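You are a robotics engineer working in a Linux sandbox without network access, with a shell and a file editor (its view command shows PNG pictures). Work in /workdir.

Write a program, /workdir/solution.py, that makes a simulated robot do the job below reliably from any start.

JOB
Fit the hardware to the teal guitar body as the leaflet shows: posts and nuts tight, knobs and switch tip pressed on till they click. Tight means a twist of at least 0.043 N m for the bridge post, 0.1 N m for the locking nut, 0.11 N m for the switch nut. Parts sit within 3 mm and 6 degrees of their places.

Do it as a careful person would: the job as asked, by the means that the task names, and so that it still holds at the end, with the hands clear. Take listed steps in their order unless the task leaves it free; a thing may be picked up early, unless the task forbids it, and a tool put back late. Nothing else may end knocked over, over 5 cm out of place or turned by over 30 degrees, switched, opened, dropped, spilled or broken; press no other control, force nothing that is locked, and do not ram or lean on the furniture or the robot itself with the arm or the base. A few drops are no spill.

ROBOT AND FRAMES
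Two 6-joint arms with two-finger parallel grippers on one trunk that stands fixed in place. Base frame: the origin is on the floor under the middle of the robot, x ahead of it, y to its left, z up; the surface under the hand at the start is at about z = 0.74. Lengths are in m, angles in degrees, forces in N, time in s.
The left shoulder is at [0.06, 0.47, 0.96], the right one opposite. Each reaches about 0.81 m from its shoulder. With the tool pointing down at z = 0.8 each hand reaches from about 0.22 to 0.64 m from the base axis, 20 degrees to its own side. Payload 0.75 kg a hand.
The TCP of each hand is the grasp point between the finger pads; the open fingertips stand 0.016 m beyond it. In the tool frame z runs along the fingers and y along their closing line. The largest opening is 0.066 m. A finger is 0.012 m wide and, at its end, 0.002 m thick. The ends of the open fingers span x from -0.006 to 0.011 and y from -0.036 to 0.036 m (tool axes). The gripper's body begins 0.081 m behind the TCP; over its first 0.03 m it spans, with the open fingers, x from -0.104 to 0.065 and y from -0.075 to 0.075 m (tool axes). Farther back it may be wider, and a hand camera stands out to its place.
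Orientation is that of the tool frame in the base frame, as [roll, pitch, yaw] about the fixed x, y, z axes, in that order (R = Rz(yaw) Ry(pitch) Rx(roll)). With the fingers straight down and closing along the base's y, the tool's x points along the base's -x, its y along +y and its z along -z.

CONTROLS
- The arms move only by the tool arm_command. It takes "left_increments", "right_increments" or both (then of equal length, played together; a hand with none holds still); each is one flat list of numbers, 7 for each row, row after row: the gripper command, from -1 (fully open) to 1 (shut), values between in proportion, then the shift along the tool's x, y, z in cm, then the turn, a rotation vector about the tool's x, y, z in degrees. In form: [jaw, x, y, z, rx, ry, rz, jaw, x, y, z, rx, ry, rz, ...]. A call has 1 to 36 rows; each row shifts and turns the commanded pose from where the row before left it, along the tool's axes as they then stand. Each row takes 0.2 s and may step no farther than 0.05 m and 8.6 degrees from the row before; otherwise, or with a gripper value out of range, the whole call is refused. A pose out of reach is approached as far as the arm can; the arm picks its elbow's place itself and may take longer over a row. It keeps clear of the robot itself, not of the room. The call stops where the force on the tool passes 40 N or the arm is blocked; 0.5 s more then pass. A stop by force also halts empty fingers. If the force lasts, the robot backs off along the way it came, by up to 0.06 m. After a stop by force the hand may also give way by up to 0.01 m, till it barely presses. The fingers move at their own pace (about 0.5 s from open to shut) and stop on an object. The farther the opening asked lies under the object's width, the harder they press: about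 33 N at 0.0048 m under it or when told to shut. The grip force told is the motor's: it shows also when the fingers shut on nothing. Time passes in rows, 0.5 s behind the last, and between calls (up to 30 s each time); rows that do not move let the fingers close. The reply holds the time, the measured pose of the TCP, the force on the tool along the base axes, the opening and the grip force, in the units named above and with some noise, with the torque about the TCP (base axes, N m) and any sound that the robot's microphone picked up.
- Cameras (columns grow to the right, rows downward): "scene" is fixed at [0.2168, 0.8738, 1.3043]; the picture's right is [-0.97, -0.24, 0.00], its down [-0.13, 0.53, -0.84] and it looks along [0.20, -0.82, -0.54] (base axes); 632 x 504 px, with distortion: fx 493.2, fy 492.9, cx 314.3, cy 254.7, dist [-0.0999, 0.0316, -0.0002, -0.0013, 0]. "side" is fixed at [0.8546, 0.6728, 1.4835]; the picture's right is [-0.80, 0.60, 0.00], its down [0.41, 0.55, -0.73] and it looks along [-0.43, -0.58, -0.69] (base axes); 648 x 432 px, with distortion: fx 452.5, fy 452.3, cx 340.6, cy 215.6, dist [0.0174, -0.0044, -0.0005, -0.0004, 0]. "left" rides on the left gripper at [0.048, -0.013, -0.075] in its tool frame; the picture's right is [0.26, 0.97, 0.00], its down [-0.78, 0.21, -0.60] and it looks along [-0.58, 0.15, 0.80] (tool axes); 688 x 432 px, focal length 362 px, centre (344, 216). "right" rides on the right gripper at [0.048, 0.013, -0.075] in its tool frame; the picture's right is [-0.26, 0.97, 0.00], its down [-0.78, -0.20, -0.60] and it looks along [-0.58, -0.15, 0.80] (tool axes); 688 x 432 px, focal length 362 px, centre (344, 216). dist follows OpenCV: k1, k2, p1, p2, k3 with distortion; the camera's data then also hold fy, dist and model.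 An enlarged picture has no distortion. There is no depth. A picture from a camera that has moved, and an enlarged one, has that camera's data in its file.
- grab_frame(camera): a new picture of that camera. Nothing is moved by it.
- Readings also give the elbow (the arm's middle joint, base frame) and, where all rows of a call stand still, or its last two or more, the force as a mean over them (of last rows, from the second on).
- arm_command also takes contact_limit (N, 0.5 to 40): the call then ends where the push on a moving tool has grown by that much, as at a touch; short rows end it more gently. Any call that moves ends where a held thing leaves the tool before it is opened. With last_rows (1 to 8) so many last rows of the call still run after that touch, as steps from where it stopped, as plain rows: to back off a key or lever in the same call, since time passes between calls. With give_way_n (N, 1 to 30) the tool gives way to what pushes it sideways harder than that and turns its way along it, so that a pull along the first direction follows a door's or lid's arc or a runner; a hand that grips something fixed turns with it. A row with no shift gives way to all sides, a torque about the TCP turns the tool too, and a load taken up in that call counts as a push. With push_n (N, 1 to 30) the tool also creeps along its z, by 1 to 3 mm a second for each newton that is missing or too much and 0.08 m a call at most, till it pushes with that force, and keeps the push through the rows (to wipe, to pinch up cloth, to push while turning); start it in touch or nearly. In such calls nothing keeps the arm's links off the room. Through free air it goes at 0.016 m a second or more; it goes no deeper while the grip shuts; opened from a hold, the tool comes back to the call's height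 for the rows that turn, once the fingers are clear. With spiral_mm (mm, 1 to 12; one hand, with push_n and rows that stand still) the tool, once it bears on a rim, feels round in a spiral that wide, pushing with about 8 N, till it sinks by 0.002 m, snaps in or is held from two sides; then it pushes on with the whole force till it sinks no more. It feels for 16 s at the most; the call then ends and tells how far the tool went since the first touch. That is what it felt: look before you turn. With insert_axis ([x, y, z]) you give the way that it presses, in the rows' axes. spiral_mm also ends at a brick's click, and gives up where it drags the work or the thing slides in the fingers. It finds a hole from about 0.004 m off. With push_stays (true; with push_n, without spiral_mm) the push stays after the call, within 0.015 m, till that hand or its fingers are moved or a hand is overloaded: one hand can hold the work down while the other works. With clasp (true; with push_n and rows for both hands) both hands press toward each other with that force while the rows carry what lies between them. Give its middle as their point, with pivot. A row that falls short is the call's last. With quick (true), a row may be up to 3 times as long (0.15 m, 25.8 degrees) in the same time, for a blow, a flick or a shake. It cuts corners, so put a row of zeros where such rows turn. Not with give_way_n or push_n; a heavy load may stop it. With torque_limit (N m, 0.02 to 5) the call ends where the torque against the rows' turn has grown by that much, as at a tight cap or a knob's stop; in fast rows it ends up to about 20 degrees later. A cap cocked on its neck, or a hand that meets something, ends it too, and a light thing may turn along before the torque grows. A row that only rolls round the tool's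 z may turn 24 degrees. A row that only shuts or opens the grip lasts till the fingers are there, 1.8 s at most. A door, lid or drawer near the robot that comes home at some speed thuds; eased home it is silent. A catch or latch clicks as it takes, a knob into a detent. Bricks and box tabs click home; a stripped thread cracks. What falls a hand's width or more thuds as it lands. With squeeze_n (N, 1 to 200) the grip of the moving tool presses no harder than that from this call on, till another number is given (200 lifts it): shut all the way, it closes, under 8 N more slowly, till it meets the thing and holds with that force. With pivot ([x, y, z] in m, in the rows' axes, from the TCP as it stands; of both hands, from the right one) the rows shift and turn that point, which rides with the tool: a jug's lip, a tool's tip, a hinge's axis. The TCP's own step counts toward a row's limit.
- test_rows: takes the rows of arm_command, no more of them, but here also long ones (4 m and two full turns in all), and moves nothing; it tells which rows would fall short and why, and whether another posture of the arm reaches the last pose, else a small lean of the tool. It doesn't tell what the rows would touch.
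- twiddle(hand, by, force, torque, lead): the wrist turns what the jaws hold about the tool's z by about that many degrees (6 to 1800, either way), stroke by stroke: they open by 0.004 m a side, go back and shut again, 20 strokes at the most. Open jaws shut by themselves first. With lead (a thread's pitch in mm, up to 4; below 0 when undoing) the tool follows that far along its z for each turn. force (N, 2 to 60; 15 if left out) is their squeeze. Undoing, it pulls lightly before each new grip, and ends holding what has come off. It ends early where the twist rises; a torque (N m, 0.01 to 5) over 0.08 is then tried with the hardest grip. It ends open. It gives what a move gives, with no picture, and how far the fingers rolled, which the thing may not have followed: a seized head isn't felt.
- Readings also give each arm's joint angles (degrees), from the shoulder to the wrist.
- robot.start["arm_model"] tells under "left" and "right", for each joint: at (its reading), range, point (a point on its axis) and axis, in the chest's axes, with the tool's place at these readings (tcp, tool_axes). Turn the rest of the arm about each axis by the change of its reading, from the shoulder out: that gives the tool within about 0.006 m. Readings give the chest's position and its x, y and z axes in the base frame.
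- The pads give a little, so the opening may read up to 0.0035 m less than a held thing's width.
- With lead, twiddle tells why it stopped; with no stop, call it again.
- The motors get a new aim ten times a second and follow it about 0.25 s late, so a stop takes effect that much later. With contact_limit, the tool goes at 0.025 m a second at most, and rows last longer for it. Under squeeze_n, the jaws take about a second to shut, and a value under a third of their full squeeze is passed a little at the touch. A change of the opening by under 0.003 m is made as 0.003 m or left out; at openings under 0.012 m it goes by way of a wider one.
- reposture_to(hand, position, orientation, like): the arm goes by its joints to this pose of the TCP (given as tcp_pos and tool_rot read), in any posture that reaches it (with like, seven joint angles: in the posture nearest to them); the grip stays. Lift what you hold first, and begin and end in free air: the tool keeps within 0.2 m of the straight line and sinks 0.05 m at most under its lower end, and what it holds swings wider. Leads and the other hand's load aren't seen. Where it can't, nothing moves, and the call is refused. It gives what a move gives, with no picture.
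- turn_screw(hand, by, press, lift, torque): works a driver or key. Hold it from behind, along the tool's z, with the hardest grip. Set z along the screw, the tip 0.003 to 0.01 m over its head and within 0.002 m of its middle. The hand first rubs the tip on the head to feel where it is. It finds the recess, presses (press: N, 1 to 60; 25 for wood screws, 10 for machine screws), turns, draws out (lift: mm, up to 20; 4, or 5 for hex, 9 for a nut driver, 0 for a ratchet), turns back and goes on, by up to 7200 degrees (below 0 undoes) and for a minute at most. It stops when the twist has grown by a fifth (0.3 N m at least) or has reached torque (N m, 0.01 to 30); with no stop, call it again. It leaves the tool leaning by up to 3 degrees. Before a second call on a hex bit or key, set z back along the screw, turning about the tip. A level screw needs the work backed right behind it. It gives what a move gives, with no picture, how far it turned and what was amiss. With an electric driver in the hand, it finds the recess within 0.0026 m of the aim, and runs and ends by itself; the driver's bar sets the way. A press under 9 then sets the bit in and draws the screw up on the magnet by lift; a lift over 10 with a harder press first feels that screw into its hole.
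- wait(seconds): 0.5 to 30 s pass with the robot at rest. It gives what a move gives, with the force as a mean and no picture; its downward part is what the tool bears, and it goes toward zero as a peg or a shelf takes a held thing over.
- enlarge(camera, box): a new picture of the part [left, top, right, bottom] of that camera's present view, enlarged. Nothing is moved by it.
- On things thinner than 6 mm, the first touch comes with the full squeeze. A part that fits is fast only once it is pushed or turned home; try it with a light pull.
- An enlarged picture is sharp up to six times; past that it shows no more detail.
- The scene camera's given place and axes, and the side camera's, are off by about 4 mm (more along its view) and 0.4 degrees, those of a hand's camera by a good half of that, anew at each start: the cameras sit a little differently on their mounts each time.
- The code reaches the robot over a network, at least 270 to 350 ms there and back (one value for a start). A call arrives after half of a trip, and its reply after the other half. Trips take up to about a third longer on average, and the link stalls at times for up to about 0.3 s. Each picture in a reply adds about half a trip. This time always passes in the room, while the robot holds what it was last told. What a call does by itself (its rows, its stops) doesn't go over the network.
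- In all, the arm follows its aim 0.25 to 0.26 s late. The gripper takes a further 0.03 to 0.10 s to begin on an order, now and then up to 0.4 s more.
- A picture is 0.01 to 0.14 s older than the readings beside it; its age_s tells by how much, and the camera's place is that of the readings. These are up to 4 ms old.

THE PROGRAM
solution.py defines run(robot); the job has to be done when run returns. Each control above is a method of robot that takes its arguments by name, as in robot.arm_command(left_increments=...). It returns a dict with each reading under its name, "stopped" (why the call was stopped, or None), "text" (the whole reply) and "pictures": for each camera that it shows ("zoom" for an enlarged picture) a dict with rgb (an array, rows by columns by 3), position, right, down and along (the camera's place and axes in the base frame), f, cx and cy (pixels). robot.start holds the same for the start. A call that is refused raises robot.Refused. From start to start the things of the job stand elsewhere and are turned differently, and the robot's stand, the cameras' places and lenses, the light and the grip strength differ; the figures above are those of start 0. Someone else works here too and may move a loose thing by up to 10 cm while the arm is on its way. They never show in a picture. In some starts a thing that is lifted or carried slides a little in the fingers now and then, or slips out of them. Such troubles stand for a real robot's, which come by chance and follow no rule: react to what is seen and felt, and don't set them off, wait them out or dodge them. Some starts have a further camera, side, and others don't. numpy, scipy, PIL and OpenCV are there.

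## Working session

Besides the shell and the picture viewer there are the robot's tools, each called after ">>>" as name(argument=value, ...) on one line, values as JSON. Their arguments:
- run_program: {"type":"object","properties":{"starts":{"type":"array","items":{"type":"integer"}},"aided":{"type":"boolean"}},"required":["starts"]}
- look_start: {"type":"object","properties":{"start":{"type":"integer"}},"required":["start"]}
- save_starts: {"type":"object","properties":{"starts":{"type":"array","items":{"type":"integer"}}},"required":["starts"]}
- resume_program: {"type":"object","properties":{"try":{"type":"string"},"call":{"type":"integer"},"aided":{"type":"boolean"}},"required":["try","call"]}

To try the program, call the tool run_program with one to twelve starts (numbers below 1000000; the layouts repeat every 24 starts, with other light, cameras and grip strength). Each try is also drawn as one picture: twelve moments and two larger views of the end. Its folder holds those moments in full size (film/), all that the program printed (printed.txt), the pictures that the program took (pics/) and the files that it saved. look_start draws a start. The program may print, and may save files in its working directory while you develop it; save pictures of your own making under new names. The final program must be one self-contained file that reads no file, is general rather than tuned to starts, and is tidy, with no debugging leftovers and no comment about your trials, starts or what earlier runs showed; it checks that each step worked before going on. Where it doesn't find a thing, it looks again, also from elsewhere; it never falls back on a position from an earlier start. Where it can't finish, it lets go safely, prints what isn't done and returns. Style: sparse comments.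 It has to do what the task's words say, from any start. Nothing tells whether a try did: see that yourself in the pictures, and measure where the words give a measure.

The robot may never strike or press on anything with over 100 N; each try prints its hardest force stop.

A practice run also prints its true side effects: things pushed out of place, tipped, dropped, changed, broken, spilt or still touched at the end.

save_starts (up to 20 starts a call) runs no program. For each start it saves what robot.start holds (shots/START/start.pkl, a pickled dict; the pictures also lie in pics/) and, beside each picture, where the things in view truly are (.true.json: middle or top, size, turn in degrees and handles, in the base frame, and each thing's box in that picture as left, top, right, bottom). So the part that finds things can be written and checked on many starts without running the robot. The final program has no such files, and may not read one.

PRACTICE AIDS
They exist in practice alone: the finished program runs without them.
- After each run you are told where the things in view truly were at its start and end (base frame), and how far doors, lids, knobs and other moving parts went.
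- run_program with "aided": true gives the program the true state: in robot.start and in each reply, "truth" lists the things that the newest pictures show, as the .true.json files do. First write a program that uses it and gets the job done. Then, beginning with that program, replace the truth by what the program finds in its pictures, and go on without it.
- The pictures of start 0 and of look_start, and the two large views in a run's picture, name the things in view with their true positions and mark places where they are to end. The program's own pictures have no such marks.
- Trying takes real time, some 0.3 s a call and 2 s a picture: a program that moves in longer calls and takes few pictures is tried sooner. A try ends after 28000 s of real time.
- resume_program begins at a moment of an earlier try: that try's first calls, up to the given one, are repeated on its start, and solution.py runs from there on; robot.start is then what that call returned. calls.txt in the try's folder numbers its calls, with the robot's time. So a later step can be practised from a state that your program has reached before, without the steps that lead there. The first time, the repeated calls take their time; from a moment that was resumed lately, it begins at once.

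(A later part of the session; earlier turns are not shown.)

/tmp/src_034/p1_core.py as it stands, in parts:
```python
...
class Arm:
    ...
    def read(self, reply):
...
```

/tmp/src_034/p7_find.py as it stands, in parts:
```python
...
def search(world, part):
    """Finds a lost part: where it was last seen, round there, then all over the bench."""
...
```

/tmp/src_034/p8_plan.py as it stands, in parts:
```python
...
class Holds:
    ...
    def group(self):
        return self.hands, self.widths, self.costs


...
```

```bash
cd /workdir; cat src/pA_job.py src/p5_world.py
```

```text
# ---------------------------------------------------------------- the job

def seats(world):
    """Each kind with its place on the body, in the order of the leaflet."""
    def at(place, z=0., yaw=0.):
        return world.body @ Pose((np.array(place) + (0, 0, z)) * MM, about(2, rad(yaw)))

    for place in BUSHINGS:
        yield POSTS, Place(at(place, -5), 8, [(BUSHING, at(place))], 'screw', 4.5, 0.043)
    for place in STUDS:
        yield SPACERS, Place(at(place), 25, [(STUD, at(place))])
    yield TAILPIECES, Place(at(np.mean(STUDS, 0), 8), 17, [(Above(STUD, 9), at(place)) for place in STUDS])
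    for place in STUDS:
        yield NUTS, Place(at(place, 19), 6, [(Above(STUD, 20), at(place))], 'screw', 5, 0.1)
    yield BRIDGES, Place(at(np.mean(BUSHINGS, 0), 7), 10, [(Above(POST, 10), at(place, -5)) for place in BUSHINGS])
    for place in CAVITIES:
        yield PICKUPS, Place(at(place, -11), 11, [(CAVITY, at(place))])
    for pose in [part.pose for part in world.parts if part.kind is PICKUPS]:
        yield RINGS, Place(pose + UP * 11 * MM, 15, [(PICKUP, pose)])
    yield GUARDS, Place(at(np.mean(GUARD_PINS, 0), 8, -90), 7.2, [(GUARD_PIN, at(place)) for place in GUARD_PINS])
    for place in SWITCHES:
        yield WASHERS, Place(at(place), 7, [(SWITCH, at(place))], clear=21)
        yield SWITCH_NUTS, Place(at(place, 1.8), 6, [(Above(SWITCH, 3), at(place))], 'screw', 5.6, 0.11, clear=19.2)
    for place in POTS:
        yield KNOBS, Place(at(place, 3), 10, [(POT, at(place))], 'press', 3)
    for place in SWITCHES:
        yield TIPS, Place(at(place, 13), 8, [(Group((SWITCH, (0, 0, 0)), (SWITCH_NUT, (0, 0, 1.8))), at(place))], 'press', 5.8)


def sits(part, pose):
    """Whether a part lies in this pose."""
    poses = stances(part.kind, pose)
    turns = deg(norm(rotvec(poses.R @ part.pose.R.T), axis=1))
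    tilts = angle_between(poses.axis, part.pose.axis) if part.kind.round else turns
    return ((tilts < 4) & (norm(poses.p - part.pose.p, axis=1) < 2 * MM)).any()


def on_thread(part, seat):
    """If a part stands on its thread, about how many degrees it has been turned down."""
    offset = part.middle() - part.middle(seat.pose)
    upright = angle_between(stances(part.kind, part.pose).axis, UP).min() < 12
    if seat.finish == 'screw' and upright and norm(offset[:2]) < 3 * MM and offset[2] < seat.start + 2.5 * MM:
        return 360 * max(seat.start - offset[2], 0) / PITCH


def set_down(world, arm, place, is_seat, rng):
    """Puts the held part on a place, presses it home or starts it on its thread, lets go and looks at it."""
    part, clicks = arm.held, world.bot.clicks
    pose = place.pose + put(world, arm, place, rng)
    if place.finish == 'screw':
        part.turned, part.twists, part.worked = start_thread(world, arm, pose.p), 0, False
    if place.finish == 'press':
        part.fitted = press(arm, place, clicks)
    if place.finish and not part.fitted and part.turned is None:
        lift_off(arm, place)
        raise Trouble('the %s did not catch' % part.kind.name)
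    let_go(arm, world.obstacles())
    poses = stances(part.kind, pose + UP * place.start * (place.finish == 'screw'))
    part.pose = poses[norm(rotvec(poses.R @ part.pose.R.T), axis=1).argmin()]
    back_off(arm, part)
    if place.finish == 'screw':
        part.pose = pose + UP * place.start
    elif shows_at(arm, part):
        part.fitted |= is_seat and sits(part, pose)
    elif not part.fitted:
        part.lose()


def advance(world, kind, seat, rng, daring):
    """Takes one step toward having a part of this kind on its seat; returns that part."""
    parts = [part for part in world.parts if part.kind is kind and not part.fitted]
    for arm in world.bot.arms:
        if arm.held:
            require(holding(arm, arm.held), 'the %s has slipped out of the fingers' % kind.name)
            part, place = arm.held, plan_place(world, arm, seat, rng)
            if place is None:
                lay_down(world, arm)
            else:
                set_down(world, arm, place, place is seat, rng)
            return part
    for part in sorted(parts, key=lambda part: (part.turned is None, part.moved == 0, part.pose is None)):
        if part.pose is None:
            search(world, part)
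            part.turned = on_thread(part, seat) if part.patience > 0 else None
            part.patience -= 1
        if part.turned is not None:
            screw(world, part, seat)
        elif not seat.finish and sits(part, seat.pose):
            part.fitted = True
        else:
            take = plan_take(world, part, seat, rng, daring + 0.15 * max(part.moved - 2, 0))
            if take is None:
                continue
            part.moved += 1
            pick(world, part, *take)
        return part
    for part in parts:
        part.lose()
    raise Trouble('there is no way to take the %s' % kind.name)


def fit_part(world, step, rng):
    """Does a step of the leaflet, by as many moves as it takes."""
    failures = 0
    for _ in range(45):
        kind, seat = next(itertools.islice(seats(world), step, None))
        try:
            part = advance(world, kind, seat, rng, 0.2 * failures)
            if part.fitted:
                part.pose += UP * (part.middle(seat.pose) - part.middle())[2]
                return
        except SETBACKS as trouble:
            failures += 1
            print('%s; trying again' % trouble)
            recover(world)
            if failures > 11:
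                break
    raise Trouble('the %s is not fitted' % kind.name)


def recover(world):
    """Takes stock of the hands and lifts them clear."""
    for arm in world.bot.arms:
        if abs(arm.q - PARK).max() > 0.1:
            arm.reset()
            if arm.held:
                arm.held.stopover, arm.held.patience = None, arm.held.patience - 1
            if arm.held and not holding(arm, arm.held):
                arm.held.last, arm.held = arm.tool() @ arm.held.grip, None
            if not arm.held and arm.jaw == 1:
                arm.grip(min(arm.opening + 8 * MM, WIDE))
            arm.move(arm.reach(arm.tool() + np.outer(np.arange(1, 9), UP * 4 * MM)))


def withdraw(world):
    """Lays down what is still held and takes both hands clear."""
    for arm in world.bot.arms * 2:
        try:
            if arm.held:
                lay_down(world, arm)
            if abs(arm.q - PARK).max() > 0.1:
                travel(arm, PARK, world.obstacles())
        except SETBACKS:
            recover(world)


def run(robot):
    bot, rng, world = Bot(robot), np.random.default_rng(0), None
    for _ in range(2):
        try:
            world = world or survey(bot)
        except SETBACKS as trouble:
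            print(trouble)
    if world is None:
        print('Not done: nothing is fitted.')
        return
    try:
        for step in range(len(world.parts)):
            fit_part(world, step, rng)
        print('All parts are fitted.')
    except SETBACKS as trouble:
        print('Not done: %s. Left over: %s.' % (trouble, ', '.join(part.kind.name for part in world.parts if not part.fitted)))
    withdraw(world)


# ---------------------------------------------------------------- plan views

class Chart:
    """A grid on a level over the bench; rows run along x and columns along y."""

    def __init__(self, z, cell, low=(0.1, -0.9), high=(0.9, 0.752)):
        self.z, self.cell, self.low = z, cell, np.array(low)
        self.shape = tuple(np.round((np.array(high) - low) / cell).astype(int))

    def point(self, index):
        xy = self.low + np.asarray(index) * self.cell
        return np.concatenate([xy, np.full_like(xy[..., :1], self.z)], -1)

    def index(self, X):
        cells = np.round((np.asarray(X)[..., :2] - self.low) / self.cell).astype(int)
        return np.clip(cells[..., 0], 0, self.shape[0] - 1), np.clip(cells[..., 1], 0, self.shape[1] - 1)

    def inside(self, curve, margin=0.):
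        corners = [np.stack(self.index(curve)[::-1], 1).astype(np.int32)]
        mask = cv2.fillPoly(np.zeros(self.shape, np.uint8), corners, 1)
        return cv2.polylines(mask, corners, True, int(margin >= 0), 1 + int(2 * abs(margin) / self.cell)) > 0

    def warp(self, picture, image):
        K = np.array([[picture.f, 0, picture.c[0]], [0, picture.f, picture.c[1]], [0, 0, 1]])
        frame = np.c_[(0, self.cell, 0), (self.cell, 0, 0), self.point((0, 0)) - picture.pose.p]
        return cv2.warpPerspective(image, K @ picture.pose.R.T @ frame, self.shape[::-1], flags=cv2.INTER_LINEAR | cv2.WARP_INVERSE_MAP)

    def steepness(self, picture):
        """For each cell the cosine of the angle that the picture sees it under, or 0."""
        x, y = (self.low[k] + np.arange(self.shape[k], dtype=np.float32) * self.cell - picture.pose.p[k] for k in (0, 1))
        x, y, z = x[:, None], y[None], self.z - picture.pose.p[2]
        ahead = x * picture.pose.axis[0] + y * picture.pose.axis[1] + z * picture.pose.axis[2] > 0
        return np.float32(max(-z, 0) / np.sqrt(x * x + y * y + z * z) * ahead * (self.warp(picture, picture.free() * 255) > 250))

    def gather(self, pictures):
        """Sums up the edges that the pictures show on this level."""
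        total, weights = np.zeros((*self.shape, 3), np.float32), np.full(self.shape, 0.01, np.float32)
        for picture in pictures:
            weight = cv2.erode(self.steepness(picture), np.ones((5, 5))) ** 6
            if weight.max() > 0.01:
                small = picture.shrunk(self.cell / 1.5 / MM)
                tensor = gradients(cv2.GaussianBlur(self.warp(small, small.rgb), (0, 0), 0.5))
                total += tensor * (weight / (tensor[..., 0] + tensor[..., 2] + 30))[..., None]
                weights += weight
        self.tensor = total / weights[..., None]
        return self

    def seek(self, shape, z, count, turns=1):
        """The best level poses for a shape with that many equal turns, from the gathered edges."""
        points, tangents = shape.edges(UP, 2.5 * self.cell)
        reach = int(norm(points, axis=1).max() / self.cell) + 2
        maps = [edge_strength(self.tensor, np.cos(a), np.sin(a)) for a in np.arange(12) * np.pi / 12]
        clutter = cv2.blur(np.mean(maps, 0).astype(np.float32), (9, 9))
        maps = [np.pad(np.float32(m - clutter), reach) for m in maps]
        best, yaws = np.zeros((2, *self.shape), np.float32)
        for yaw in np.arange(0, 2 * np.pi / turns, 1.6 / reach):
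            total, R = np.zeros(self.shape, np.float32), about(2, yaw)
            kinds = np.round(-bearing(tangents @ R.T) / 15).astype(int) % 12
            for k, (i, j, _) in zip(kinds, np.round(points @ R.T / self.cell).astype(int) + reach):
                total += maps[k][i:i + self.shape[0], j:j + self.shape[1]]
            yaws[total > best] = yaw
            best = np.maximum(best, total)
        return [Pose((*self.point(at)[:2], z), about(2, yaws[at])) for at in peaks(best, reach // 3)[:count]]


def peaks(score, radius, least=0.):
    found = np.argwhere((score >= cv2.dilate(score, disc(radius))) & (score > least))
    return sorted(map(tuple, found), key=lambda at: -score[at])


def disc(radius):
    return cv2.getStructuringElement(cv2.MORPH_ELLIPSE, (2 * int(radius) + 1,) * 2)


def best_views(pictures, X, count):
    shown = [p for p in pictures if p.sees(X)]
    return sorted(shown, key=lambda p: norm(p.pose.p - X) + norm((p.pose.p - X)[:2]))[:count]


# ---------------------------------------------------------------- the room

def tint(rgb):
    """Two hue coordinates and the brightness, all logarithmic."""
    logs = np.log(cv2.blur(rgb, (3, 3)) + np.float32(8))
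    return cv2.transform(logs, np.array([[1, -1, 0], [0, 1, -1], [0.33, 0.33, 0.33]]))


def bare_masks(pictures, body, mat):
    """For each picture of one camera, the pixels that show the body, the mat or the main colour of a stretch of bench."""
    chart, table = Chart(0, 4 * MM), body.p[2] - BODY_DEPTH
    x, y, _ = np.moveaxis(chart.point(np.dstack(np.indices(chart.shape))) - body.p, 2, 0)
    outline = body @ (BODY_OUTLINE * MM)
    on_body, on_mat = chart.inside(outline), chart.inside(mat @ (MAT_OUTLINE * MM), 0.008)
    stretches = [(chart.inside(outline, 0.06) & ~chart.inside(outline, 0.03), x < 1, 0.12),
                 ((abs(x) < 0.15) & (abs(y - 0.5) < 0.08), y > 0.37, 0.07), ((abs(x) < 0.2) & (y < -0.78), y < -0.65, 0.15)]
    pixels = np.dstack(np.indices(pictures[0].rgb.shape[:2])[::-1, ::2, ::2])
    views = [(tint(p.rgb)[::2, ::2], p.free()[::2, ::2] > 0, chart.index(p.on_level(pixels, table))) for p in pictures]
    usual = [np.median(np.vstack([c[free & sample[at]] for c, free, at in views] + [[(9, 9, 9)]]), 0) for sample, _, _ in stretches]
    for picture, (colour, free, at) in zip(pictures, views):
        bare = on_body[chart.index(picture.on_level(pixels, body.p[2]))] | on_mat[at]
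        for (_, stretch, leeway), c in zip(stretches, usual):
            bare |= stretch[at] & (norm((colour - c)[..., :2], axis=2) < leeway) & (abs(colour[..., 2] - c[2] + 0.25) < 0.65)
        mask = cv2.morphologyEx(cv2.morphologyEx(np.uint8(free & bare) * 255, cv2.MORPH_OPEN, disc(2)), cv2.MORPH_CLOSE, disc(2))
        yield cv2.resize(mask, picture.rgb.shape[1::-1])


def carve(pictures, body, mat):
    """Heights of whatever stands about: a place is clear from where the bench can be seen through it."""
    table = body.p[2] - BODY_DEPTH
    groups = [[p for p in pictures if p.arm is arm] for arm in dict.fromkeys(p.arm for p in pictures)]
    masks = [pair for group in groups for pair in zip(group, bare_masks(group, body, mat))]
    chart = Chart(0, 4 * MM)
    heights = np.full(chart.shape, 1.1, np.float32)
    for chart.z in table + np.array([220, 190, 160, 135, 115, 100, 85, 70, 55, 40, 28, 16, 0]) * MM:
        votes = sum((chart.warp(p, mask) > 200) * (chart.steepness(p) > 0.35) for p, mask in masks)
        heights[votes >= 2] = chart.z
    bare = cv2.morphologyEx(np.uint8(heights < table + MM), cv2.MORPH_OPEN, disc(4))
    rows = bare.argmax(0)[bare.any(0)]
    front = int(np.percentile(rows, 30))
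    heights[:front + 3] = table
    return cv2.morphologyEx(heights, cv2.MORPH_OPEN, disc(2)), chart.point((front, 0))[0]


class World:
    """What stands on the bench, as maps of heights: floor is what things can lie on, known adds the fixtures, ground the clutter."""

    def __init__(self, bot, body, mat, pictures):
        self.bot, self.chart, self.parts, self.stand, self.body_checked = bot, Chart(0, MM), [], None, False
        self.vain_grasps, self.examined = [], []
        self.hull, self.front = carve(pictures, body, mat)
        self.build(body, mat)

    def support(self, X):
        return max(float(self.floor[self.chart.index(X)]), self.table)

    def resting(self, shape, pose):
        """The pose of a thing, raised if it seems to be sunk into what it lies on."""
        X = pose @ shape.corners
        return pose + UP * max(min(map(self.support, X)) - X[:, 2].min(), 0)

    def clear_away(self, shape, pose):
        """Takes a thing that is known by its shape out of the unknown obstacles."""
        self.hull[Chart(0, 4 * MM).inside(footprint(shape, pose), 0.014)] = 0

    def stamp(self, heights, points):
        np.maximum.at(heights, self.chart.index(points), np.float32(points[:, 2]))

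    def build(self, body, mat):
        self.body, self.mat, self.table = body, mat, body.p[2] - BODY_DEPTH
        chart, outline = self.chart, body @ (BODY_OUTLINE * MM)
        self.floor = np.full(chart.shape, self.table, np.float32)
        self.floor[:chart.index((self.front + 0.01, 0))[0]] -= 0.1
        self.floor[:, chart.index(mat @ (0, 0.145, 0))[1]:] -= 2 * MM
        self.floor[chart.inside(outline, 0.014)] = self.table + 7 * MM
        self.floor[chart.inside(mat @ (MAT_OUTLINE * MM))] = mat.p[2]
        for shape, at in MAT_STANDS:
            self.floor[chart.inside(mat @ ((shape.curves[0] + at) * MM))] = mat.p[2] + 8 * MM
        self.floor[chart.inside(outline)] = body.p[2]
        for hollow in HOLLOWS:
            self.floor[chart.inside(body @ (hollow * MM))] = body.p[2] + hollow[0, 2] * MM
        self.known = np.maximum(self.floor, np.float32(self.table))
        for pose, things in ((body, BODY_SOLIDS), (mat, MAT_SOLIDS)):
            for shape, at in things:
                self.stamp(self.known, pose @ (shape.cloud + np.array(at) * MM))
        for shape in STAND if self.stand else ():
            self.stamp(self.known, self.stand @ shape.cloud)
        clutter = cv2.resize(self.hull, chart.shape[::-1], interpolation=cv2.INTER_NEAREST)
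        clutter[chart.inside(outline, 0.015) | chart.inside(mat @ (MAT_OUTLINE * MM)) | (clutter < self.table + 8 * MM)] = 0
        self.ground = np.maximum(clutter, self.known)
        self.ground[:chart.index((0.185, 0))[0]] = self.table + 0.1
        for arm in self.bot.arms:
            self.ground[chart.inside(circle(*arm.shoulder, 0.11))] = arm.shoulder[2] + 0.04

    def with_parts(self, heights, without=None):
        heights = heights.copy()
        for part in self.parts:
            if part is not without and part.pose is not None:
                self.stamp(heights, part.pose @ part.kind.shape.cloud)
        return heights

    def obstacles(self, without=None):
        return Obstacles(self.chart, self.with_parts(self.ground, without))

    def admits(self, shape, pose):
        """Whether a thing could lie so: neither inside something known nor in the air."""
        X, heights = pose @ shape.cloud, self.with_parts(self.known)
        at = self.chart.index(X)
        sunk, afloat = X[:, 2] < heights[at] - 2 * MM, X[:, 2] > cv2.dilate(heights, disc(3))[at] + 7 * MM
        return sunk.mean() < 0.45 and not afloat.all()


def footprint(shape, pose):
    return cv2.convexHull(np.float32(pose @ shape.corners)[:, :2].copy())[:, 0]


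class Obstacles:
    def __init__(self, chart, heights):
        self.chart = chart
        self.close, self.near = cv2.dilate(heights, disc(1)), cv2.dilate(heights, disc(3))
        self.wide = cv2.dilate(heights, np.ones((15, 15), np.uint8))
        self.far = cv2.dilate(heights, np.ones((45, 45), np.uint8))

    def gap(self, heights, poses, points):
        """For each pose, the least height of these points over a map."""
        X = np.float32(points) @ np.float32(flip(poses.R)) + np.float32(poses.p)[:, None]
        return (X[..., 2] - heights[self.chart.index(X)]).min(1)

    def hand_gap(self, poses, opening, load=()):
        """The least height of the whole hand and its load over things, with a wide berth."""
        points = np.vstack([HAND, *both_fingers(FINGER, opening), *load])
        return self.gap(self.far, poses, points)

    def berth(self, path, points):
        """By how much points that ride along a path keep clearer than they must: at first as at its ends, then widely."""
        X = points @ flip(path.R) + path.p[:, None]
        gaps, wide_gaps = (X[..., 2] - heights[self.chart.index(X)] for heights in (self.wide, self.far))
        gone = norm((X - X[[0, -1], None])[..., :2], axis=-1)
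        needed = np.minimum(np.where(gone < 0.03, gaps[[0, -1], None] + 0.3 * gone, 1).min(0), 8 * MM)
        return min((gaps - needed).min() + 2 * MM, (wide_gaps - 0.023)[gone.min(0) > 0.07].min(initial=1) / 30)

    def hides(self, X, eye):
        """Whether something stands between the eye and the near side of a small thing at X."""
        ray = unit(eye - X)[..., None, :]
        along = X[..., None, :] + unit(ray * (1, 1, 0)) * 9 * MM + ray * np.arange(0.022, 0.1, 0.008)[:, None]
        return (along[..., 2] < self.near[self.chart.index(along)]).any(-1)
```

```bash
cd /workdir; cat dev/ov.py; python dev/ov.py 034_start159 4 0.55 226 227 228 229 230 243 248 249; sed -n 1,80p dev/off.py
```

```text
# ov.py RUN cols scale idx...   (idx 'n' raw with r suffix)
exec(open('/workdir/dev/off.py').read())
def shape_of(n): return Above(shape_of(n[0]),n[1]) if isinstance(n,tuple) else globals()[n]
def load_shot(run,i):
    s=pickle.load(open(run+'/shots.pkl','rb'))[i]; f=glob.glob('%s/s%03d_*'%(run,i))[0]
    p=Picture(cv2.imread(f)[:,:,::-1].copy(),s['f'],s['c'],Pose(s['p'],s['R'])); p.__dict__.update({k:v for k,v in s.items() if k not in('p','R','tool')}); p.tool=Pose(*s['tool']); return p
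if __name__=='__main__':
    run='/workdir/runs/'+sys.argv[1]; ims=[]
    for a in sys.argv[4:]:
        i=int(a.rstrip('r')); p=load_shot(run,i); im=draw(p); im=np.uint8(255*(im/255)**.7); t=''
        if p.__dict__.get('fits') and not a.endswith('r'):
            f=max(p.fits,key=lambda f:f[3]); t='%.2f %.2f'%(f[3],f[4])
            if f[0]: draw(p,shape_of(f[0]),Pose(f[1],f[2]),im,step=1.2e-3)
            cs,_=cv2.findContours(p.free(),cv2.RETR_LIST,cv2.CHAIN_APPROX_SIMPLE); cv2.drawContours(im,cs,-1,(255,0,255),1)
        cv2.putText(im,'%d %s %s'%(i,p.name,t),(5,20),0,.7,(0,255,255),2); ims.append(im)
    grid(ims,int(sys.argv[2]),float(sys.argv[3]))
import sys,pickle,glob,cv2,time,numpy as np
np.set_printoptions(precision=2,suppress=True,linewidth=200)
for f in sorted(glob.glob('/workdir/src/p*.py')): exec(compile(open(f).read(),f,'exec'))
wrap=lambda a:(a+180)%360-180
class Fake: pass
def fakebot(n):
    r=Fake(); r.start=pickle.load(open(f'/workdir/shots/{n}/start.pkl','rb')); return Bot(r)
def shots(run,only=None):
    out=[]
    for i,s in enumerate(pickle.load(open(run+'/shots.pkl','rb'))):
        if only and not any(o in s['name'] for o in only): continue
        f=glob.glob('%s/s%03d_*'%(run,i))[0]
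        p=Picture(cv2.imread(f)[:,:,::-1].copy(),s['f'],s['c'],Pose(s['p'],s['R'])); p.i=i
        p.__dict__.update({k:v for k,v in s.items() if k not in('p','R','tool')})
        if 'tool' in s:
            p.tool=Pose(*s['tool']); p.fingers=s.get('fingers') or [(p.pose.inv@p.tool)@c for c in finger_hulls(p.opening)]
        out.append(p)
    return out
def draw(pic,shape=None,pose=None,im=None,col=(0,255,0),step=.6e-3,text=None):
    if im is None: im=np.ascontiguousarray(pic.rgb[:,:,::-1]).astype(np.uint8)
    if shape is not None:
        for u in outline_in(pic,shape,pose,step)[1]:
            if abs(u).max()<3000: cv2.circle(im,(int(u[0]*16),int(u[1]*16)),14,col,-1,cv2.LINE_AA,4)
    if text: cv2.putText(im,text,(125,20),0,.6,(0,255,255),2)
    return im
def grid(ims,cols,s=1,crop=0,out='/workdir/pics/t.png'):
    ims=[i[:,crop:i.shape[1]-crop] for i in ims]
    if s!=1: ims=[cv2.resize(i,None,fx=s,fy=s,interpolation=cv2.INTER_AREA) for i in ims]
    h=max(i.shape[0] for i in ims); w=max(i.shape[1] for i in ims)
    ims=[np.pad(i,((0,h-i.shape[0]),(0,w-i.shape[1]),(0,0))) for i in ims]
    while len(ims)%cols: ims.append(ims[0]*0)
    cv2.imwrite(out,np.vstack([np.hstack(ims[i:i+cols]) for i in range(0,len(ims),cols)]))
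def rect(pic,O,a,b,ea,eb,k=16,step=2):
    xs=np.arange(-ea,ea,1/k); ys=np.arange(eb[1],eb[0],-1/k)
    P=O+xs[None,:,None]*a/1000+ys[:,None,None]*b/1000
    im=cv2.remap(pic.rgb[:,:,::-1],pic.project(P).astype(np.float32),None,cv2.INTER_LINEAR); g=im.copy()
    for x in range(-int(ea//step)*step,int(ea)+1,step):
        u=int((x+ea)*k); cv2.line(g,(u,0),(u,len(ys)),(0,255,0) if x%(5*step) else (0,0,255)); cv2.putText(im,str(x),(u-5,10),0,.33,(255,255,0))
    for y in range(-int(-eb[0]//step)*step,int(eb[1])+1,step):
        v=int((eb[1]-y)*k); cv2.line(g,(0,v),(len(xs),v),(0,255,0) if y%(5*step) else (0,0,255)); cv2.putText(im,str(y),(0,v+3),0,.33,(255,255,0))
    im=cv2.addWeighted(im,.8,g,.2,0); cv2.putText(im,getattr(pic,'name',''),(30,len(ys)-5),0,.5,(0,255,255)); return im
def tri(pics,uvs):
    A=np.zeros((3,3));b=np.zeros(3)
    for p,uv in zip(pics,uvs):
        d=unit(p.ray(uv)); M=np.eye(3)-np.outer(d,d); A+=M;b+=M@p.pose.p
    return np.linalg.solve(A,b)
def side(pic,O,ea=12,eb=(-6,20),**k):
    d=unit((O-pic.pose.p)*[1,1,0]); return rect(pic,np.array(O),np.cross(d,UP),UP,ea,eb,**k)
def survey_of(run,n=None,only=['wide']):
    n=int(run.split('start')[-1]) if n is None else n
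    b=fakebot(n%24); P=shots(run,only)
    for p in P: p.arm=b.left if p.side=='left' else b.right; p.arm.place_picture(p)
    return b,P
def calibrated(run):
    b,P=survey_of(run)
    for a,c in zip(b.arms,pickle.load(open(run+'/cal.pkl','rb'))[0]): a.offset,a.mount=c[:6],c[6:]
    for p in P: p.arm.place_picture(p)
    return b,P
def mosaic(P,z,cell=.001,slant=45,**k):
    ch=Chart(z,cell,**k); A=np.array([np.where(ch.shown(p,slant)[...,None]>0,ch.warp(p,p.rgb),np.nan) for p in P],np.float16)
    import warnings; warnings.simplefilter('ignore')
    out=np.zeros(A.shape[1:],np.uint8)
    for i in range(0,len(out),50): out[i:i+50]=np.nan_to_num(np.nanmedian(A[:,i:i+50].astype(np.float32),0))
    return ch,out
def topview(ch,im,step=.05):
    im=np.ascontiguousarray(im[::-1,::-1,::-1]); H,W=im.shape[:2]
    for x in np.arange(.0,1,step):
        r=int(H-1-(x-ch.low[0])/ch.cell); cv2.line(im,(0,r),(12,r),(0,255,0)); cv2.putText(im,'%.2f'%x,(14,r+4),0,.4,(0,255,0))
    for y in np.arange(-.8,.8,step):
        c=int(W-1-(y-ch.low[1])/ch.cell); cv2.line(im,(c,0),(c,12),(0,255,0)); cv2.putText(im,'%.2f'%y,(c-14,24),0,.35,(0,255,0))
    return im
import json
def truth(n):
    T={}
    for f in glob.glob('/workdir/shots/%d/pics/*.true.json'%(n%24)):
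        for t in json.load(open(f))['things']: T[t['name'],tuple(t['centre'])]=t
    return list(T.values())
def known(n):
    run='runs/013_start%d'%n; b,P=calibrated(run); c=pickle.load(open(run+'/cal.pkl','rb')); return b,P,Pose(*c[1]),Pose(*c[2])
def surveyed(run,only=None):
```

View /workdir/pics/t.png

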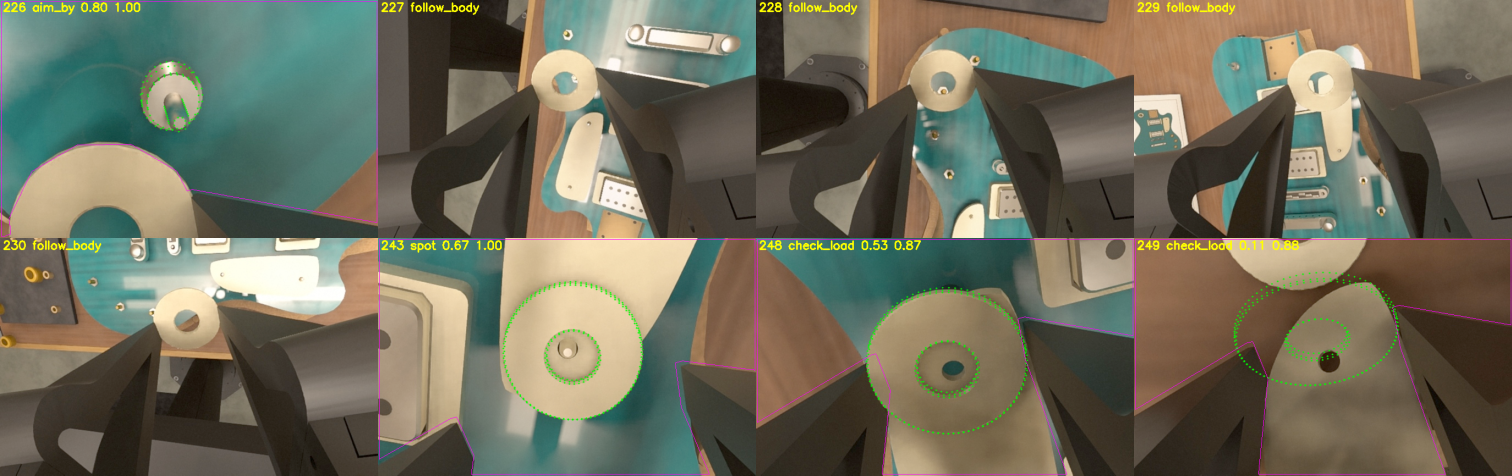

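```bash
cd /workdir; for d in runs/034_start*; do echo "== $d"; grep -n "TROUBLE\|>> " $d/out.txt | grep -v "  put TROUBLE\|set_down TROUBLE\|click" | awk '{$1=$1};1' | cut -c1-190 | uniq -f2; done
```

```text
== runs/034_start148
392:[556 1102s] pick TROUBLE the spacer is not where it was
744:[938 1883s] home TROUBLE the hand did not get there
745:[938 1883s] screw TROUBLE the hand did not get there
1307:[1461 2835s] >> arm_command heard: snap
== runs/034_start151
246:[410 804s] pick TROUBLE the bridge post is not where it was
478:[642 1276s] >> arm_command stopped in row 3 (right hand): the held thing left the tool; the commanded pose is now the measured one
479:[643 1277s] travel TROUBLE the arm was stopped on its way
480:[643 1277s] aim_by TROUBLE the arm was stopped on its way
1442:[1582 3093s] >> arm_command heard: snap
== runs/034_start153
1278:[1377 2592s] >> arm_command heard: snap
== runs/034_start154
1388:[1521 2850s] >> arm_command heard: snap
== runs/034_start157
1304:[1435 2670s] >> arm_command heard: snap
== runs/034_start159
530:[707 1356s] pick TROUBLE the tailpiece is not where it was
779:[1006 1921s] >> arm_command stopped in row 3 (left hand): the held thing left the tool; the commanded pose is now the measured one
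780:[1007 1922s] screw TROUBLE the hand was stopped
953:[1195 2280s] home TROUBLE the hand did not get there
954:[1195 2280s] screw TROUBLE the hand did not get there
1283:[1476 2749s] aim_by TROUBLE the place does not show where it should be
1288:[1479 2758s] >> arm_command heard: thud | stopped in row 6 (right hand): the held thing left the tool; the commanded pose is now the measured one
1289:[1480 2759s] travel TROUBLE the arm was stopped on its way
1290:[1480 2759s] aim_by TROUBLE the arm was stopped on its way
1319:[1517 2860s] pick TROUBLE the fingers missed the switch washer
1348:[1547 2918s] >> arm_command stopped in row 3 (right hand): the held thing left the tool; the commanded pose is now the measured one
1349:[1548 2920s] home TROUBLE the hand was stopped
1580:[1794 3444s] aim_by TROUBLE the place does not show where it should be
1601:[1810 3470s] >> arm_command heard: snap
== runs/034_start160
1351:[1496 2930s] >> arm_command heard: snap
== runs/034_start161
== runs/034_start162
750:[952 1827s] home TROUBLE the hand did not get there
751:[952 1827s] screw TROUBLE the hand did not get there
1321:[1489 2850s] >> arm_command heard: snap
== runs/034_start163
1360:[1497 2913s] >> arm_command stopped in row 4 (right hand): the held thing left the tool; the commanded pose is now the measured one
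1361:[1498 2914s] screw TROUBLE the hand was stopped
1412:[1549 3005s] >> arm_command heard: snap
1512:[1633 3153s] aim_by TROUBLE the place does not show where it should be
1569:[1688 3249s] >> arm_command heard: snap
== runs/034_start165
852:[1044 1979s] home TROUBLE the hand did not get there
853:[1044 1979s] screw TROUBLE the hand did not get there
1329:[1488 2804s] >> arm_command stopped in row 3 (right hand): the held thing left the tool; the commanded pose is now the measured one
1330:[1489 2805s] screw TROUBLE the hand was stopped
1381:[1540 2895s] >> arm_command heard: snap
== runs/034_start167
1264:[1371 2701s] >> arm_command heard: snap
```

```bash
cd /workdir; cat > /tmp/td.py <<'E'
import glob,re
for d in sorted(glob.glob('/workdir/runs/03[34]_start*')):
    try: L=open(d+'/out.txt').read().split('\n')
    except: continue
    out=[];kind=''
    for i,l in enumerate(L):
        if '=====' in l: kind=l.split()[-1][:4]
        if ' touch_down ' in l:
            j=i-1; dz=0
            while ' bear ' in L[j]:
                dz+=float(re.search(r'got \[(.*?)\]',L[j]).group(1).split()[2]); j-=1
            m=re.search(r'miss \[(.*?)\]',L[j]); mz=float(m.group(1).split()[2]) if m else 0
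            ok=not any('TROUBLE' in x for x in L[i+1:i+4])
            out.append('%s%+.1f%s'%(kind,dz-mz,'' if ok else '!'))
    print(d[-12:],' '.join(out))
E
python /tmp/td.py
```

```text
033_start120 WASH+0.9! WASH-0.1
033_start121 WASH+0.6 WASH-0.1
033_start122 WASH+0.0
033_start123 WASH+0.3
033_start125 WASH-0.3
033_start126 WASH-0.5
033_start128 WASH-1.2
033_start131 WASH+1.2
033_start132 WASH+1.1! WASH+0.7
033_start134 WASH-0.9
033_start140 TAIL-0.6 GUAR-1.2 WASH-0.8
033_start142 
034_start148 WASH-0.8
034_start151 WASH-0.4
034_start153 WASH+0.8
034_start154 WASH+0.1
034_start157 WASH-0.0
034_start159 WASH-0.9 WASH-7.3! WASH-7.1 WASH-1.0
034_start160 WASH-0.4
034_start161 
034_start162 GUAR-1.3 WASH-1.0
034_start163 WASH-0.2
034_start165 WASH-0.3
034_start167 WASH+0.0
```

```bash
cd /workdir; sed -n 1,356p src/p7_find.py
```

```text
# ---------------------------------------------------------------- finding the parts

CLEAR = 0.56


def unexplained(world, chart, on_body):
    """Cells of the bench, or of the body, where nothing is known to lie."""
    outline = world.body @ (BODY_OUTLINE * MM)
    free = chart.inside(outline, -4 * MM) if on_body else ~chart.inside(outline, 0.004)
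    for part in world.parts:
        if part.pose is not None:
            free &= ~chart.inside(footprint(part.kind.shape, part.pose), 4 * MM)
    free[:chart.index((world.front - 0.015, 0))[0]] = False
    return free


def find_flat(world, kind, pictures, z):
    """Matches and poses of a flat part that lies at height z, up to the first clear one."""
    shape = kind.shape
    chart = Chart(z + shape.curves[0][0][2] * MM, 2 * MM, (0.2, -0.8), (0.88, 0.6)).gather(pictures)
    chart.tensor *= unexplained(world, chart, z > world.table + 0.03)[..., None]
    found, ways = [], level_freedom(0.004, 0.0004, 3)
    for pose in chart.seek(Drawn(shape.curves[0]), z, 12, kind.turns):
        views = best_views(pictures, pose.p, 5)
        fits = [fit(views, shape, pose + pose.R[:, 0] * k * MM, ways, (2, 1.4, 1, 0.7, 0.5), 1.5 * MM) for k in (0, -4, 4)]
        pose = max(fits, key=lambda f: f[1])[0]
        matches = [match * min(shown / 0.7, 1) for _, match, shown in fit_each(views, shape, pose, (1, 0.7, 0.5), 1.5 * MM)]
        found.append((sum(sorted(matches)[-2:]) / 2, pose))
        if found[-1][0] > CLEAR:
            break
    return found


def specks(world, pictures, on_body):
    """Places where something small may lie, the clearest first."""
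    chart = Chart(world.body.p[2] + 6 * MM if on_body else world.mat.p[2] + 2 * MM, 1.5 * MM).gather(pictures)
    a, b, c = cv2.split(cv2.GaussianBlur(chart.tensor, (0, 0), 3.3))
    tall = cv2.dilate(cv2.morphologyEx(np.uint8(world.hull > world.table + 0.03), cv2.MORPH_OPEN, disc(5)), disc(3))
    free = unexplained(world, chart, on_body)
    if not on_body:
        free &= (cv2.resize(tall, chart.shape[::-1]) == 0) & ~chart.inside(world.body @ (BODY_OUTLINE * MM), 0.018)
    known = [pose @ (np.array(at) * MM) for pose, things in ((world.mat, MAT_SOLIDS), (world.body, FIXTURES)) for _, at in things]
    found = [chart.point(at) for at in peaks((a + c) / 2 - np.hypot((a - c) / 2, b), 6, 0.1) if free[at]]
    found = [X for X in found if min(norm((X - there)[:2]) for there in known) > 5 * MM and norm((X - world.bot.nearer(X).shoulder)[:2]) < 0.8]
    return [np.r_[X[:2], world.support(X) + 6 * MM] for X in found]


def lying(shape, tilt, yaw):
    """The pose of a turned shape with its middle over the origin and its lowest point on the origin's level."""
    R = about(2, rad(yaw)) @ about(1, rad(tilt))
    middle = R @ UP * shape.height / 2
    return Pose((-middle[0], -middle[1], -(shape.corners @ R[2]).min()), R)


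def any_way(shift, angle):
    return freedom(*[('shift', way, shift) for way in np.eye(3)], *[('turn', way, angle) for way in np.eye(3)])


def yaws_at(tilt, step):
    return np.linspace(0, 360, 1 + int(360 / step * np.sin(rad(tilt))), endpoint=False)


def attitudes(kind, grain):
    """All the ways in which a part may be turned, a few grains apart at its edges."""
    step = deg(2.2 * grain / kind.shape.radius)
    if kind.round:
        step, most = min(1.5 * step, 22.5), 180 / len(kind.sides)
        angles = [(yaw, tilt, 0) for tilt in np.linspace(0, most, 1 + round(most / step)) for yaw in yaws_at(tilt, step)]
    else:
        angles = itertools.product(np.arange(0, 360 / kind.turns, step), np.arange(-4, 5, 2) * step, (0, -25, 25, -60, 60, -90, 90, 180))
    return Rotation.from_euler('ZYX', list(angles), degrees=True).as_matrix()


def edge_volume(world, pictures, chart):
    """Levels over a chart, and for eight directions how much of an edge the pictures agree on there that nothing known explains."""
    cells, heights = world.chart.index(chart.point(np.dstack(np.indices(chart.shape)))), world.with_parts(world.known)
    high, low = cv2.dilate(heights, disc(1 + chart.cell / MM))[cells], cv2.erode(heights, disc(3))[cells]
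    plain = (high - low < 1.2 * MM) & (high < world.floor[cells] + MM)
    clear = (world.floor[cells] > world.table - 0.01) & (world.ground[cells] < high + 0.045)
    levels, layers = np.arange(low.min(), high.max() + 0.025, 1.5 * chart.cell), []
    for chart.z in levels:
        a, b, c = cv2.split(chart.gather(pictures).tensor)
        across = np.array([a * x * x + 2 * b * x * y + c * y * y for x, y, _ in heading(np.arange(8) * 22.5).tolist()])
        edges = np.maximum(3 * across - 2 * (a + c), 0)
        edges = (edges - cv2.blur(edges.mean(0), (9, 9))) * (plain | (chart.z > high + chart.cell)) * clear
        layers.append(np.int16(100 * edges - 5 - 30 * (chart.z < low - 2 * chart.cell)))
    return levels, np.stack(layers, 1)


def rummage(world, kind, pictures, X, reach):
    """Likely poses of a part within reach of X, however it may lie, from wide pictures; the best first."""
    shape, cell = kind.shape, max(kind.shape.radius / 20, MM)
    chart = Chart(0, cell, X[:2] - reach - shape.radius, X[:2] + reach + shape.radius)
    levels, volume = edge_volume(world, pictures, chart)
    pad, turns, found = int(norm(shape.corners - kind.middle, axis=1).max() / cell) + 2, attitudes(kind, cell), []
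    best, which = np.zeros((2, *volume.shape[1:]), np.int16)
    volume = np.pad(volume, [(0, 0)] + [(pad, pad)] * 3, constant_values=-10)
    windows = np.lib.stride_tricks.sliding_window_view(volume, best.shape, (1, 2, 3))
    for i, R in enumerate(turns):
        points, tangents = shape.edges(R[2] * 0.25, 3 * cell)
        points, tangents, total = (points - kind.middle) @ R.T, tangents @ R.T, np.zeros_like(best)
        taps = np.c_[np.round(-bearing(tangents) / 22.5) % 8, np.round(points / cell / (1, 1, 1.5))[:, [2, 0, 1]] + pad]
        taps = taps[abs(tangents[:, 2]) < 0.8].astype(int)
        taps = taps[np.unique(taps[:, [0, 2, 3]] // (2, 1, 1), axis=0, return_index=True)[1]]
        for tap in taps:
            total += windows[tuple(tap)]
        total = np.int16(total * np.float32(len(taps) ** -0.7))
        which[total > best] = i
        np.maximum(best, total, out=best)
    for x, y in peaks(np.float32(best.max(0)), max(8 * MM, shape.radius / 2) / cell)[:16]:
        z = best[:, x, y].argmax()
        R, middle = turns[which[z, x, y]], np.r_[chart.point((x, y))[:2], levels[z]]
        if best_views(pictures, middle, 5):
            found.append(appraise(kind, best_views(pictures, middle, 5), Pose(middle - R @ kind.middle, R)))
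    return [pose for _, pose in sorted(found, key=lambda f: -f[0])]


def guesses(shape, poses, pictures, X, reach, heights):
    """The poses, each at the place within reach of X and at one of the heights where it explains most edges; the best first."""
    grain, views, found = max(0.6 * MM, shape.radius / 42), [], []
    steps = np.arange(-reach, reach, grain)
    grid = np.stack(np.meshgrid(X[0] + steps, X[1] + steps, heights), -1).reshape(-1, 3)
    for picture in pictures:
        small = picture.shrunk(grain / picture.grain(X))
        shifts = np.round(small.project(grid) - small.project(X)).astype(int)
        r = min(abs(shifts).max(), 48)
        views.append((small, r, tuple(np.clip(shifts + r, 0, 2 * r).T[::-1])))
    for pose in poses:
        total = 0
        for small, r, cells in views:
            _, uv, n = outline_in(small, shape, pose + X, 2.5 * grain)
            total = total + scores(small, uv, n, r)[cells] - 0.25 * len(uv)
        found.append((total.max(), pose + grid[total.argmax()]))
    return [pose for _, pose in sorted(found, key=lambda f: -f[0])]


def appraise(kind, pictures, pose):
    """Fits a pose to close-ups; gives its merit, which is about the length of edges in mm that it explains beyond chance, and itself."""
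    slacks, step = ((0.9, 0.6, 0.4, 0.3), MM) if kind.round else ((2, 1.4, 1, 0.7, 0.5, 0.35), 1.5 * MM)
    pose = fit(pictures, kind.shape, pose, any_way(2 * MM, 10), slacks, step, pose @ kind.middle)[0]
    merits = [(match - kind.chance) * p.sees(outline_in(p, kind.shape, pose, MM)[0]).sum() - 1.5 * (norm(seen.p - pose.p) / MM) ** 2
              for p, (seen, match, _) in zip(pictures, fit_each(pictures, kind.shape, pose, slacks[-4:], step))]
    return np.mean(merits) - 25 * (len(merits) < 2), pose


def best_of(kind, pictures, poses):
    found = [appraise(kind, pictures, pose) for pose in poses]
    found.append(appraise(kind, pictures, max(found, key=lambda f: f[0])[1] @ kind.over))
    return sorted(found, key=lambda f: -f[0])


def identify(world, kind, pictures, X):
    """Merits and poses of a small part that rests on the bench near X."""
    low = min(world.support(X + 0.022 * heading(a)) for a in range(0, 360, 30))
    high = max(world.support(X + 0.016 * heading(a)) for a in range(0, 360, 30))
    uneven = 0 < high - low < 0.015
    levels = np.linspace(low, high, 6) if uneven else np.unique([low, world.support(X), high])
    poses = [lying(kind.shape, tilt, yaw) for tilt in {*kind.rests, *range(0, 181 * uneven, 15)}
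             for yaw in yaws_at(tilt, 10 if tilt == 90 else 16)]
    poses = guesses(kind.shape, poses, pictures, X, 0.015, levels)
    level_ones = [pose for pose in poses[3:] if abs(pose.axis[2]) < 0.01 or abs(pose.axis[2]) > 0.999]
    return best_of(kind, pictures, poses[:3] + level_ones[:1 + 2 * uneven])


def scrutinise(kind, pictures, pose):
    """Merits and poses of a part that lies near a pose, however it may be turned."""
    X, turns = pose @ kind.middle, attitudes(kind, 0.8 * MM) if kind.round else None
    if not kind.round:
        angles = itertools.product(np.add.outer(range(0, 360, 180 * kind.turns), (-4, 0, 4)).ravel(), (-7, 0, 7), range(0, 360, 18))
        turns = pose.R @ Rotation.from_euler('ZYX', list(angles), degrees=True).as_matrix()
    poses = [Pose(-R @ kind.middle, R) for R in turns]
    return best_of(kind, pictures, [pose] + guesses(kind.shape, poses, pictures, X, 0.014, X[2] + np.arange(-9, 10, 1.5) * MM)[:5])


def missing(world, kind=None):
    held = [arm.held for arm in world.bot.arms]
    return [p for p in world.parts if p.pose is None and p not in held and kind in (None, p.kind)]


def missing_small(world):
    return list(dict.fromkeys(part.kind for part in missing(world) if part.kind.round))


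def taken(world, X, margin):
    loose = [part for part in world.parts if part.pose is not None and part.kind.round and not part.fitted]
    return any(norm(part.middle() - X) < part.kind.shape.radius + margin for part in loose)


def assign(world, found):
    """Gives the missing parts the best of these (merit, pose, kind) that make sense."""
    clutter, chart = cv2.dilate(world.hull, disc(2)) > world.table + 0.05, Chart(0, 4 * MM)
    for part in world.parts:
        if part.pose is not None and not part.kind.round:
            clutter |= chart.inside(footprint(part.kind.shape, part.pose), 4 * MM)
    for merit, pose, kind in sorted(found, key=lambda f: -f[0]):
        middle = pose @ kind.middle
        mirage = sum(norm(middle - X) < 4 * MM for X in world.vain_grasps) > 2
        mirage |= merit < 1.2 * kind.sure and clutter[chart.index(middle)] and middle[2] < world.body.p[2] - 0.015
        if missing(world, kind) and not mirage and not (kind.round and taken(world, middle, 0.)) and world.admits(kind.shape, pose):
            part = min(missing(world, kind), key=lambda part: 1 if part.last is None else norm(part.middle(part.last) - middle))
            part.pose = world.resting(kind.shape, pose)
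            world.clear_away(kind.shape, pose)
    world.build(world.body, world.mat)


def examine(world, spots):
    """Takes a close look at these places; assigns the small parts that show clearly there, and gives the fainter finds."""
    views = [(X, pictures) for X, pictures in zip(spots, close_ups(world, spots, 0.027)) if pictures]
    world.examined += spots
    found = [(*f, kind) for X, pictures in views for kind in missing_small(world) for f in identify(world, kind, pictures, X)]
    assign(world, [f for f in found if f[0] > 5])
    found += [(merit - 5, pose, kind) for X, pictures in views if not taken(world, X, 8 * MM) for kind in missing_small(world)
              for merit, pose in scrutinise(kind, pictures, Pose(X - kind.middle))]
    assign(world, [f for f in found if f[0] > 5])
    return [f for f in found if f[0] > -10]


def hunt_flat(world, part, pictures):
    found, faint = [], []
    for z in np.array([14 * MM] * (part.kind is GUARDS) + [0, BODY_DEPTH]) + world.table:
        if all(match < CLEAR for match, _ in found):
            found += find_flat(world, part.kind, pictures, z)
    for match, pose in sorted(found, key=lambda f: -f[0])[:3]:
        if match > CLEAR and part.last is None:
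            part.pose = pose
            world.clear_away(part.kind.shape, pose)
        elif match > 0.38:
            faint += inspect(world, part.kind, pose)
        if part.pose is not None:
            break
    assign(world, faint)
    if part.kind is GUARDS and part.last is None and part.pose is not None and abs(part.pose.p[2] - world.table - 14 * MM) < 4 * MM:
        world.stand = part.pose
        world.build(world.body, world.mat)


def hunt(world, pictures, near=None):
    """Seeks all missing parts in wide pictures: first near a point or round the mat, and where it has not yet looked closely."""
    def small():
        return sum(part.kind.round for part in missing(world))

    def lateness(entry):
        rank, X = entry
        likely = abs((world.mat.inv @ X)[1] - 0.03) < 0.22 and X[2] < world.table + 0.03 if near is None else norm(X - near) < 0.12
        return (rank + 3) * (1 if likely else 4) + 25 * sum(norm(X - old) < 6 * MM for old in world.examined)

    for part in missing(world):
        if not part.kind.round and part.pose is None:
            hunt_flat(world, part, pictures)
    spots, faint = [entry for on_body in (False, True) if small() for entry in enumerate(specks(world, pictures, on_body))], []
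    spots = [X for _, X in sorted(spots, key=lateness) if near is None or norm(X - near) < 0.2]
    for _ in range(5):
        spots, batch = [X for X in spots if not taken(world, X, 8 * MM)], []
        for X in spots:
            if len(batch) < small() + 2 and all(norm(X - other) > 0.02 for other in batch):
                batch.append(X)
        if not batch or not small():
            break
        faint += examine(world, batch)
        spots = [X for X in spots if min(norm(X - other) for other in batch) > 0.008]
    checked = []
    for _, pose, kind in sorted(faint, key=lambda f: -f[0]):
        X = pose @ kind.middle
        if missing(world, kind) and len(checked) < 3 and not taken(world, X, 4 * MM) and all(norm(X - old) > 0.01 for old in checked):
            checked.append(X)
            faint += inspect(world, kind, pose)
    assign(world, [f for f in faint if f[0] > 0])


def inspect(world, kind, pose):
    """Looks from three sides for a part near a pose; assigns it if it shows clearly, and gives the fainter finds."""
    pictures = close_ups(world, [pose @ kind.middle], kind.shape.radius + 0.016)[0]
    found = scrutinise(kind, pictures, pose) if pictures else ()
    found = [(merit, pose, kind) for merit, pose in found if merit > (0.25 if kind.round else 0.45) * kind.sure]
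    assign(world, [f for f in found if f[0] > kind.sure])
    return found


def search(world, part):
    """Finds a lost part: where it was last seen, round there, then all over the bench."""
    bot, kind, faint, part.just_seen = world.bot, part.kind, [], True
    if part.last is not None:
        X = part.middle(part.last)
        if world.admits(kind.shape, part.last):
            faint += inspect(world, kind, part.last)
        X[2] = world.support(X) + 6 * MM
        if part.pose is None:
            arm, around = bot.nearer(X), [X + 0.08 * heading(a) for a in range(0, 360, 60)] + [X]
            pictures = [arm.look() for _ in visit(arm, around, 0.02, 5, (0.22, 0.3), world.obstacles(), stops=9)]
            for pose in rummage(world, kind, pictures, X, 0.115)[:3]:
                faint += inspect(world, kind, pose)
                if part.pose is not None:
                    return
            assign(world, faint)
            hunt(world, pictures, X)
    if part.pose is None:
        for arm in bot.arms:
            travel(arm, PARK, world.obstacles())
        hunt(world, sweep(bot.left) + sweep(bot.right))
    if part.pose is None:
        world.vain_grasps.clear()
        raise Trouble('the %s is nowhere to be seen' % kind.name)


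def follow_body(world, arm):
    """Finds the body anew, as it may have been pushed; what lies on it goes along."""
    old = world.body
    targets = old @ (np.array(STUDS + POTS[::3] + GUARD_PINS + SWITCHES) * MM)
    pictures = [arm.look() for _ in visit(arm, targets, 0.04, 2, (0.22, 0.3), world.obstacles(), stops=4)]
    new = Chart(old.p[2], 4 * MM, old.p[:2] - 0.38, old.p[:2] + 0.38).gather(pictures).seek(BODY, old.p[2], 1)[0]
    new, match, _ = fit(pictures, BODY, new, level_freedom(0.005, 0, 2), (4, 3, 2, 1.4, 1, 0.7, 0.5), 1.5 * MM)
    world.body_checked = True
    if match > 0.3 and norm(new @ old.inv @ targets - targets, axis=1).max() > 3 * MM:
        for part in world.parts:
            if part.pose is not None and world.support(part.middle()) > world.table + 0.03:
                part.pose = new @ old.inv @ part.pose
        world.build(new, world.mat)


def take_bearings(world, prior):
    """Calibrates both arms finely on close-ups of the fixtures."""
    marks = [(0, shape, at) for shape, at in FIXTURES] + [(1, shape, at) for shape, at in MAT_MARKS]
    poses, pictures, sightings = (world.body, world.mat), [], []
    targets = [poses[thing] @ (np.array(at) * MM + UP * 5 * MM) for thing, _, at in marks]
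    halves = [0.045 if shape is CAVITY else 0.024 for _, shape, _ in marks]
    for arm in world.bot.arms:
        for chosen in visit(arm, targets, halves, 3, (0.12, 0.19), world.obstacles(), 3, 10):
            for k in chosen:
                (thing, shape, at), picture = marks[k], arm.look(targets[k], halves[k])
                seen = sighting(picture, shape, at, poses[thing])
                if seen:
                    picture.rgb = picture.mask = None
                    pictures.append(picture)
                    sightings.append((thing, *seen))
    require(len(sightings) > 20, 'the fixtures of the body do not show')
    poses, miss = calibrate_finely(world.bot.arms, pictures, sightings, poses, prior)
    require(miss < MM, 'the cameras do not agree')
    world.build(*poses)


def survey(bot):
    for arm in bot.arms:
        arm.reset()
        arm.move([PARK])
    pictures = sweep(bot.left) + sweep(bot.right)
    prior, top = calibrate_roughly(bot.arms, pictures), BENCH + BODY_DEPTH
    things = [(shape, Chart(z, cell).gather(pictures).seek(shape, z, 1)[0]) for shape, z, cell in ((BODY, top, 4 * MM), (MAT, BENCH + MAT_DEPTH, 3 * MM))]
    world = World(bot, *calibrate_on(bot.arms, pictures, things, top, prior, (5, 4, 3, 2, 1.5, 1, 0.7, 0.5)), pictures)
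    take_bearings(world, prior)
    counts = {GUARDS: 1, RINGS: 2, PICKUPS: 2, TAILPIECES: 1, BRIDGES: 1, POSTS: 2, SPACERS: 2, NUTS: 2, KNOBS: 4, TIPS: 1}
    world.parts = [Part(kind) for kind, count in counts.items() for _ in range(count)]
    world.parts += [Part(kind, world.mat @ Pose(np.array(at) * MM)) for kind, (_, at) in zip((WASHERS, SWITCH_NUTS), MAT_MARKS[2:])]
    hunt(world, [picture.arm.place_picture(picture) for picture in pictures])
    return world
```

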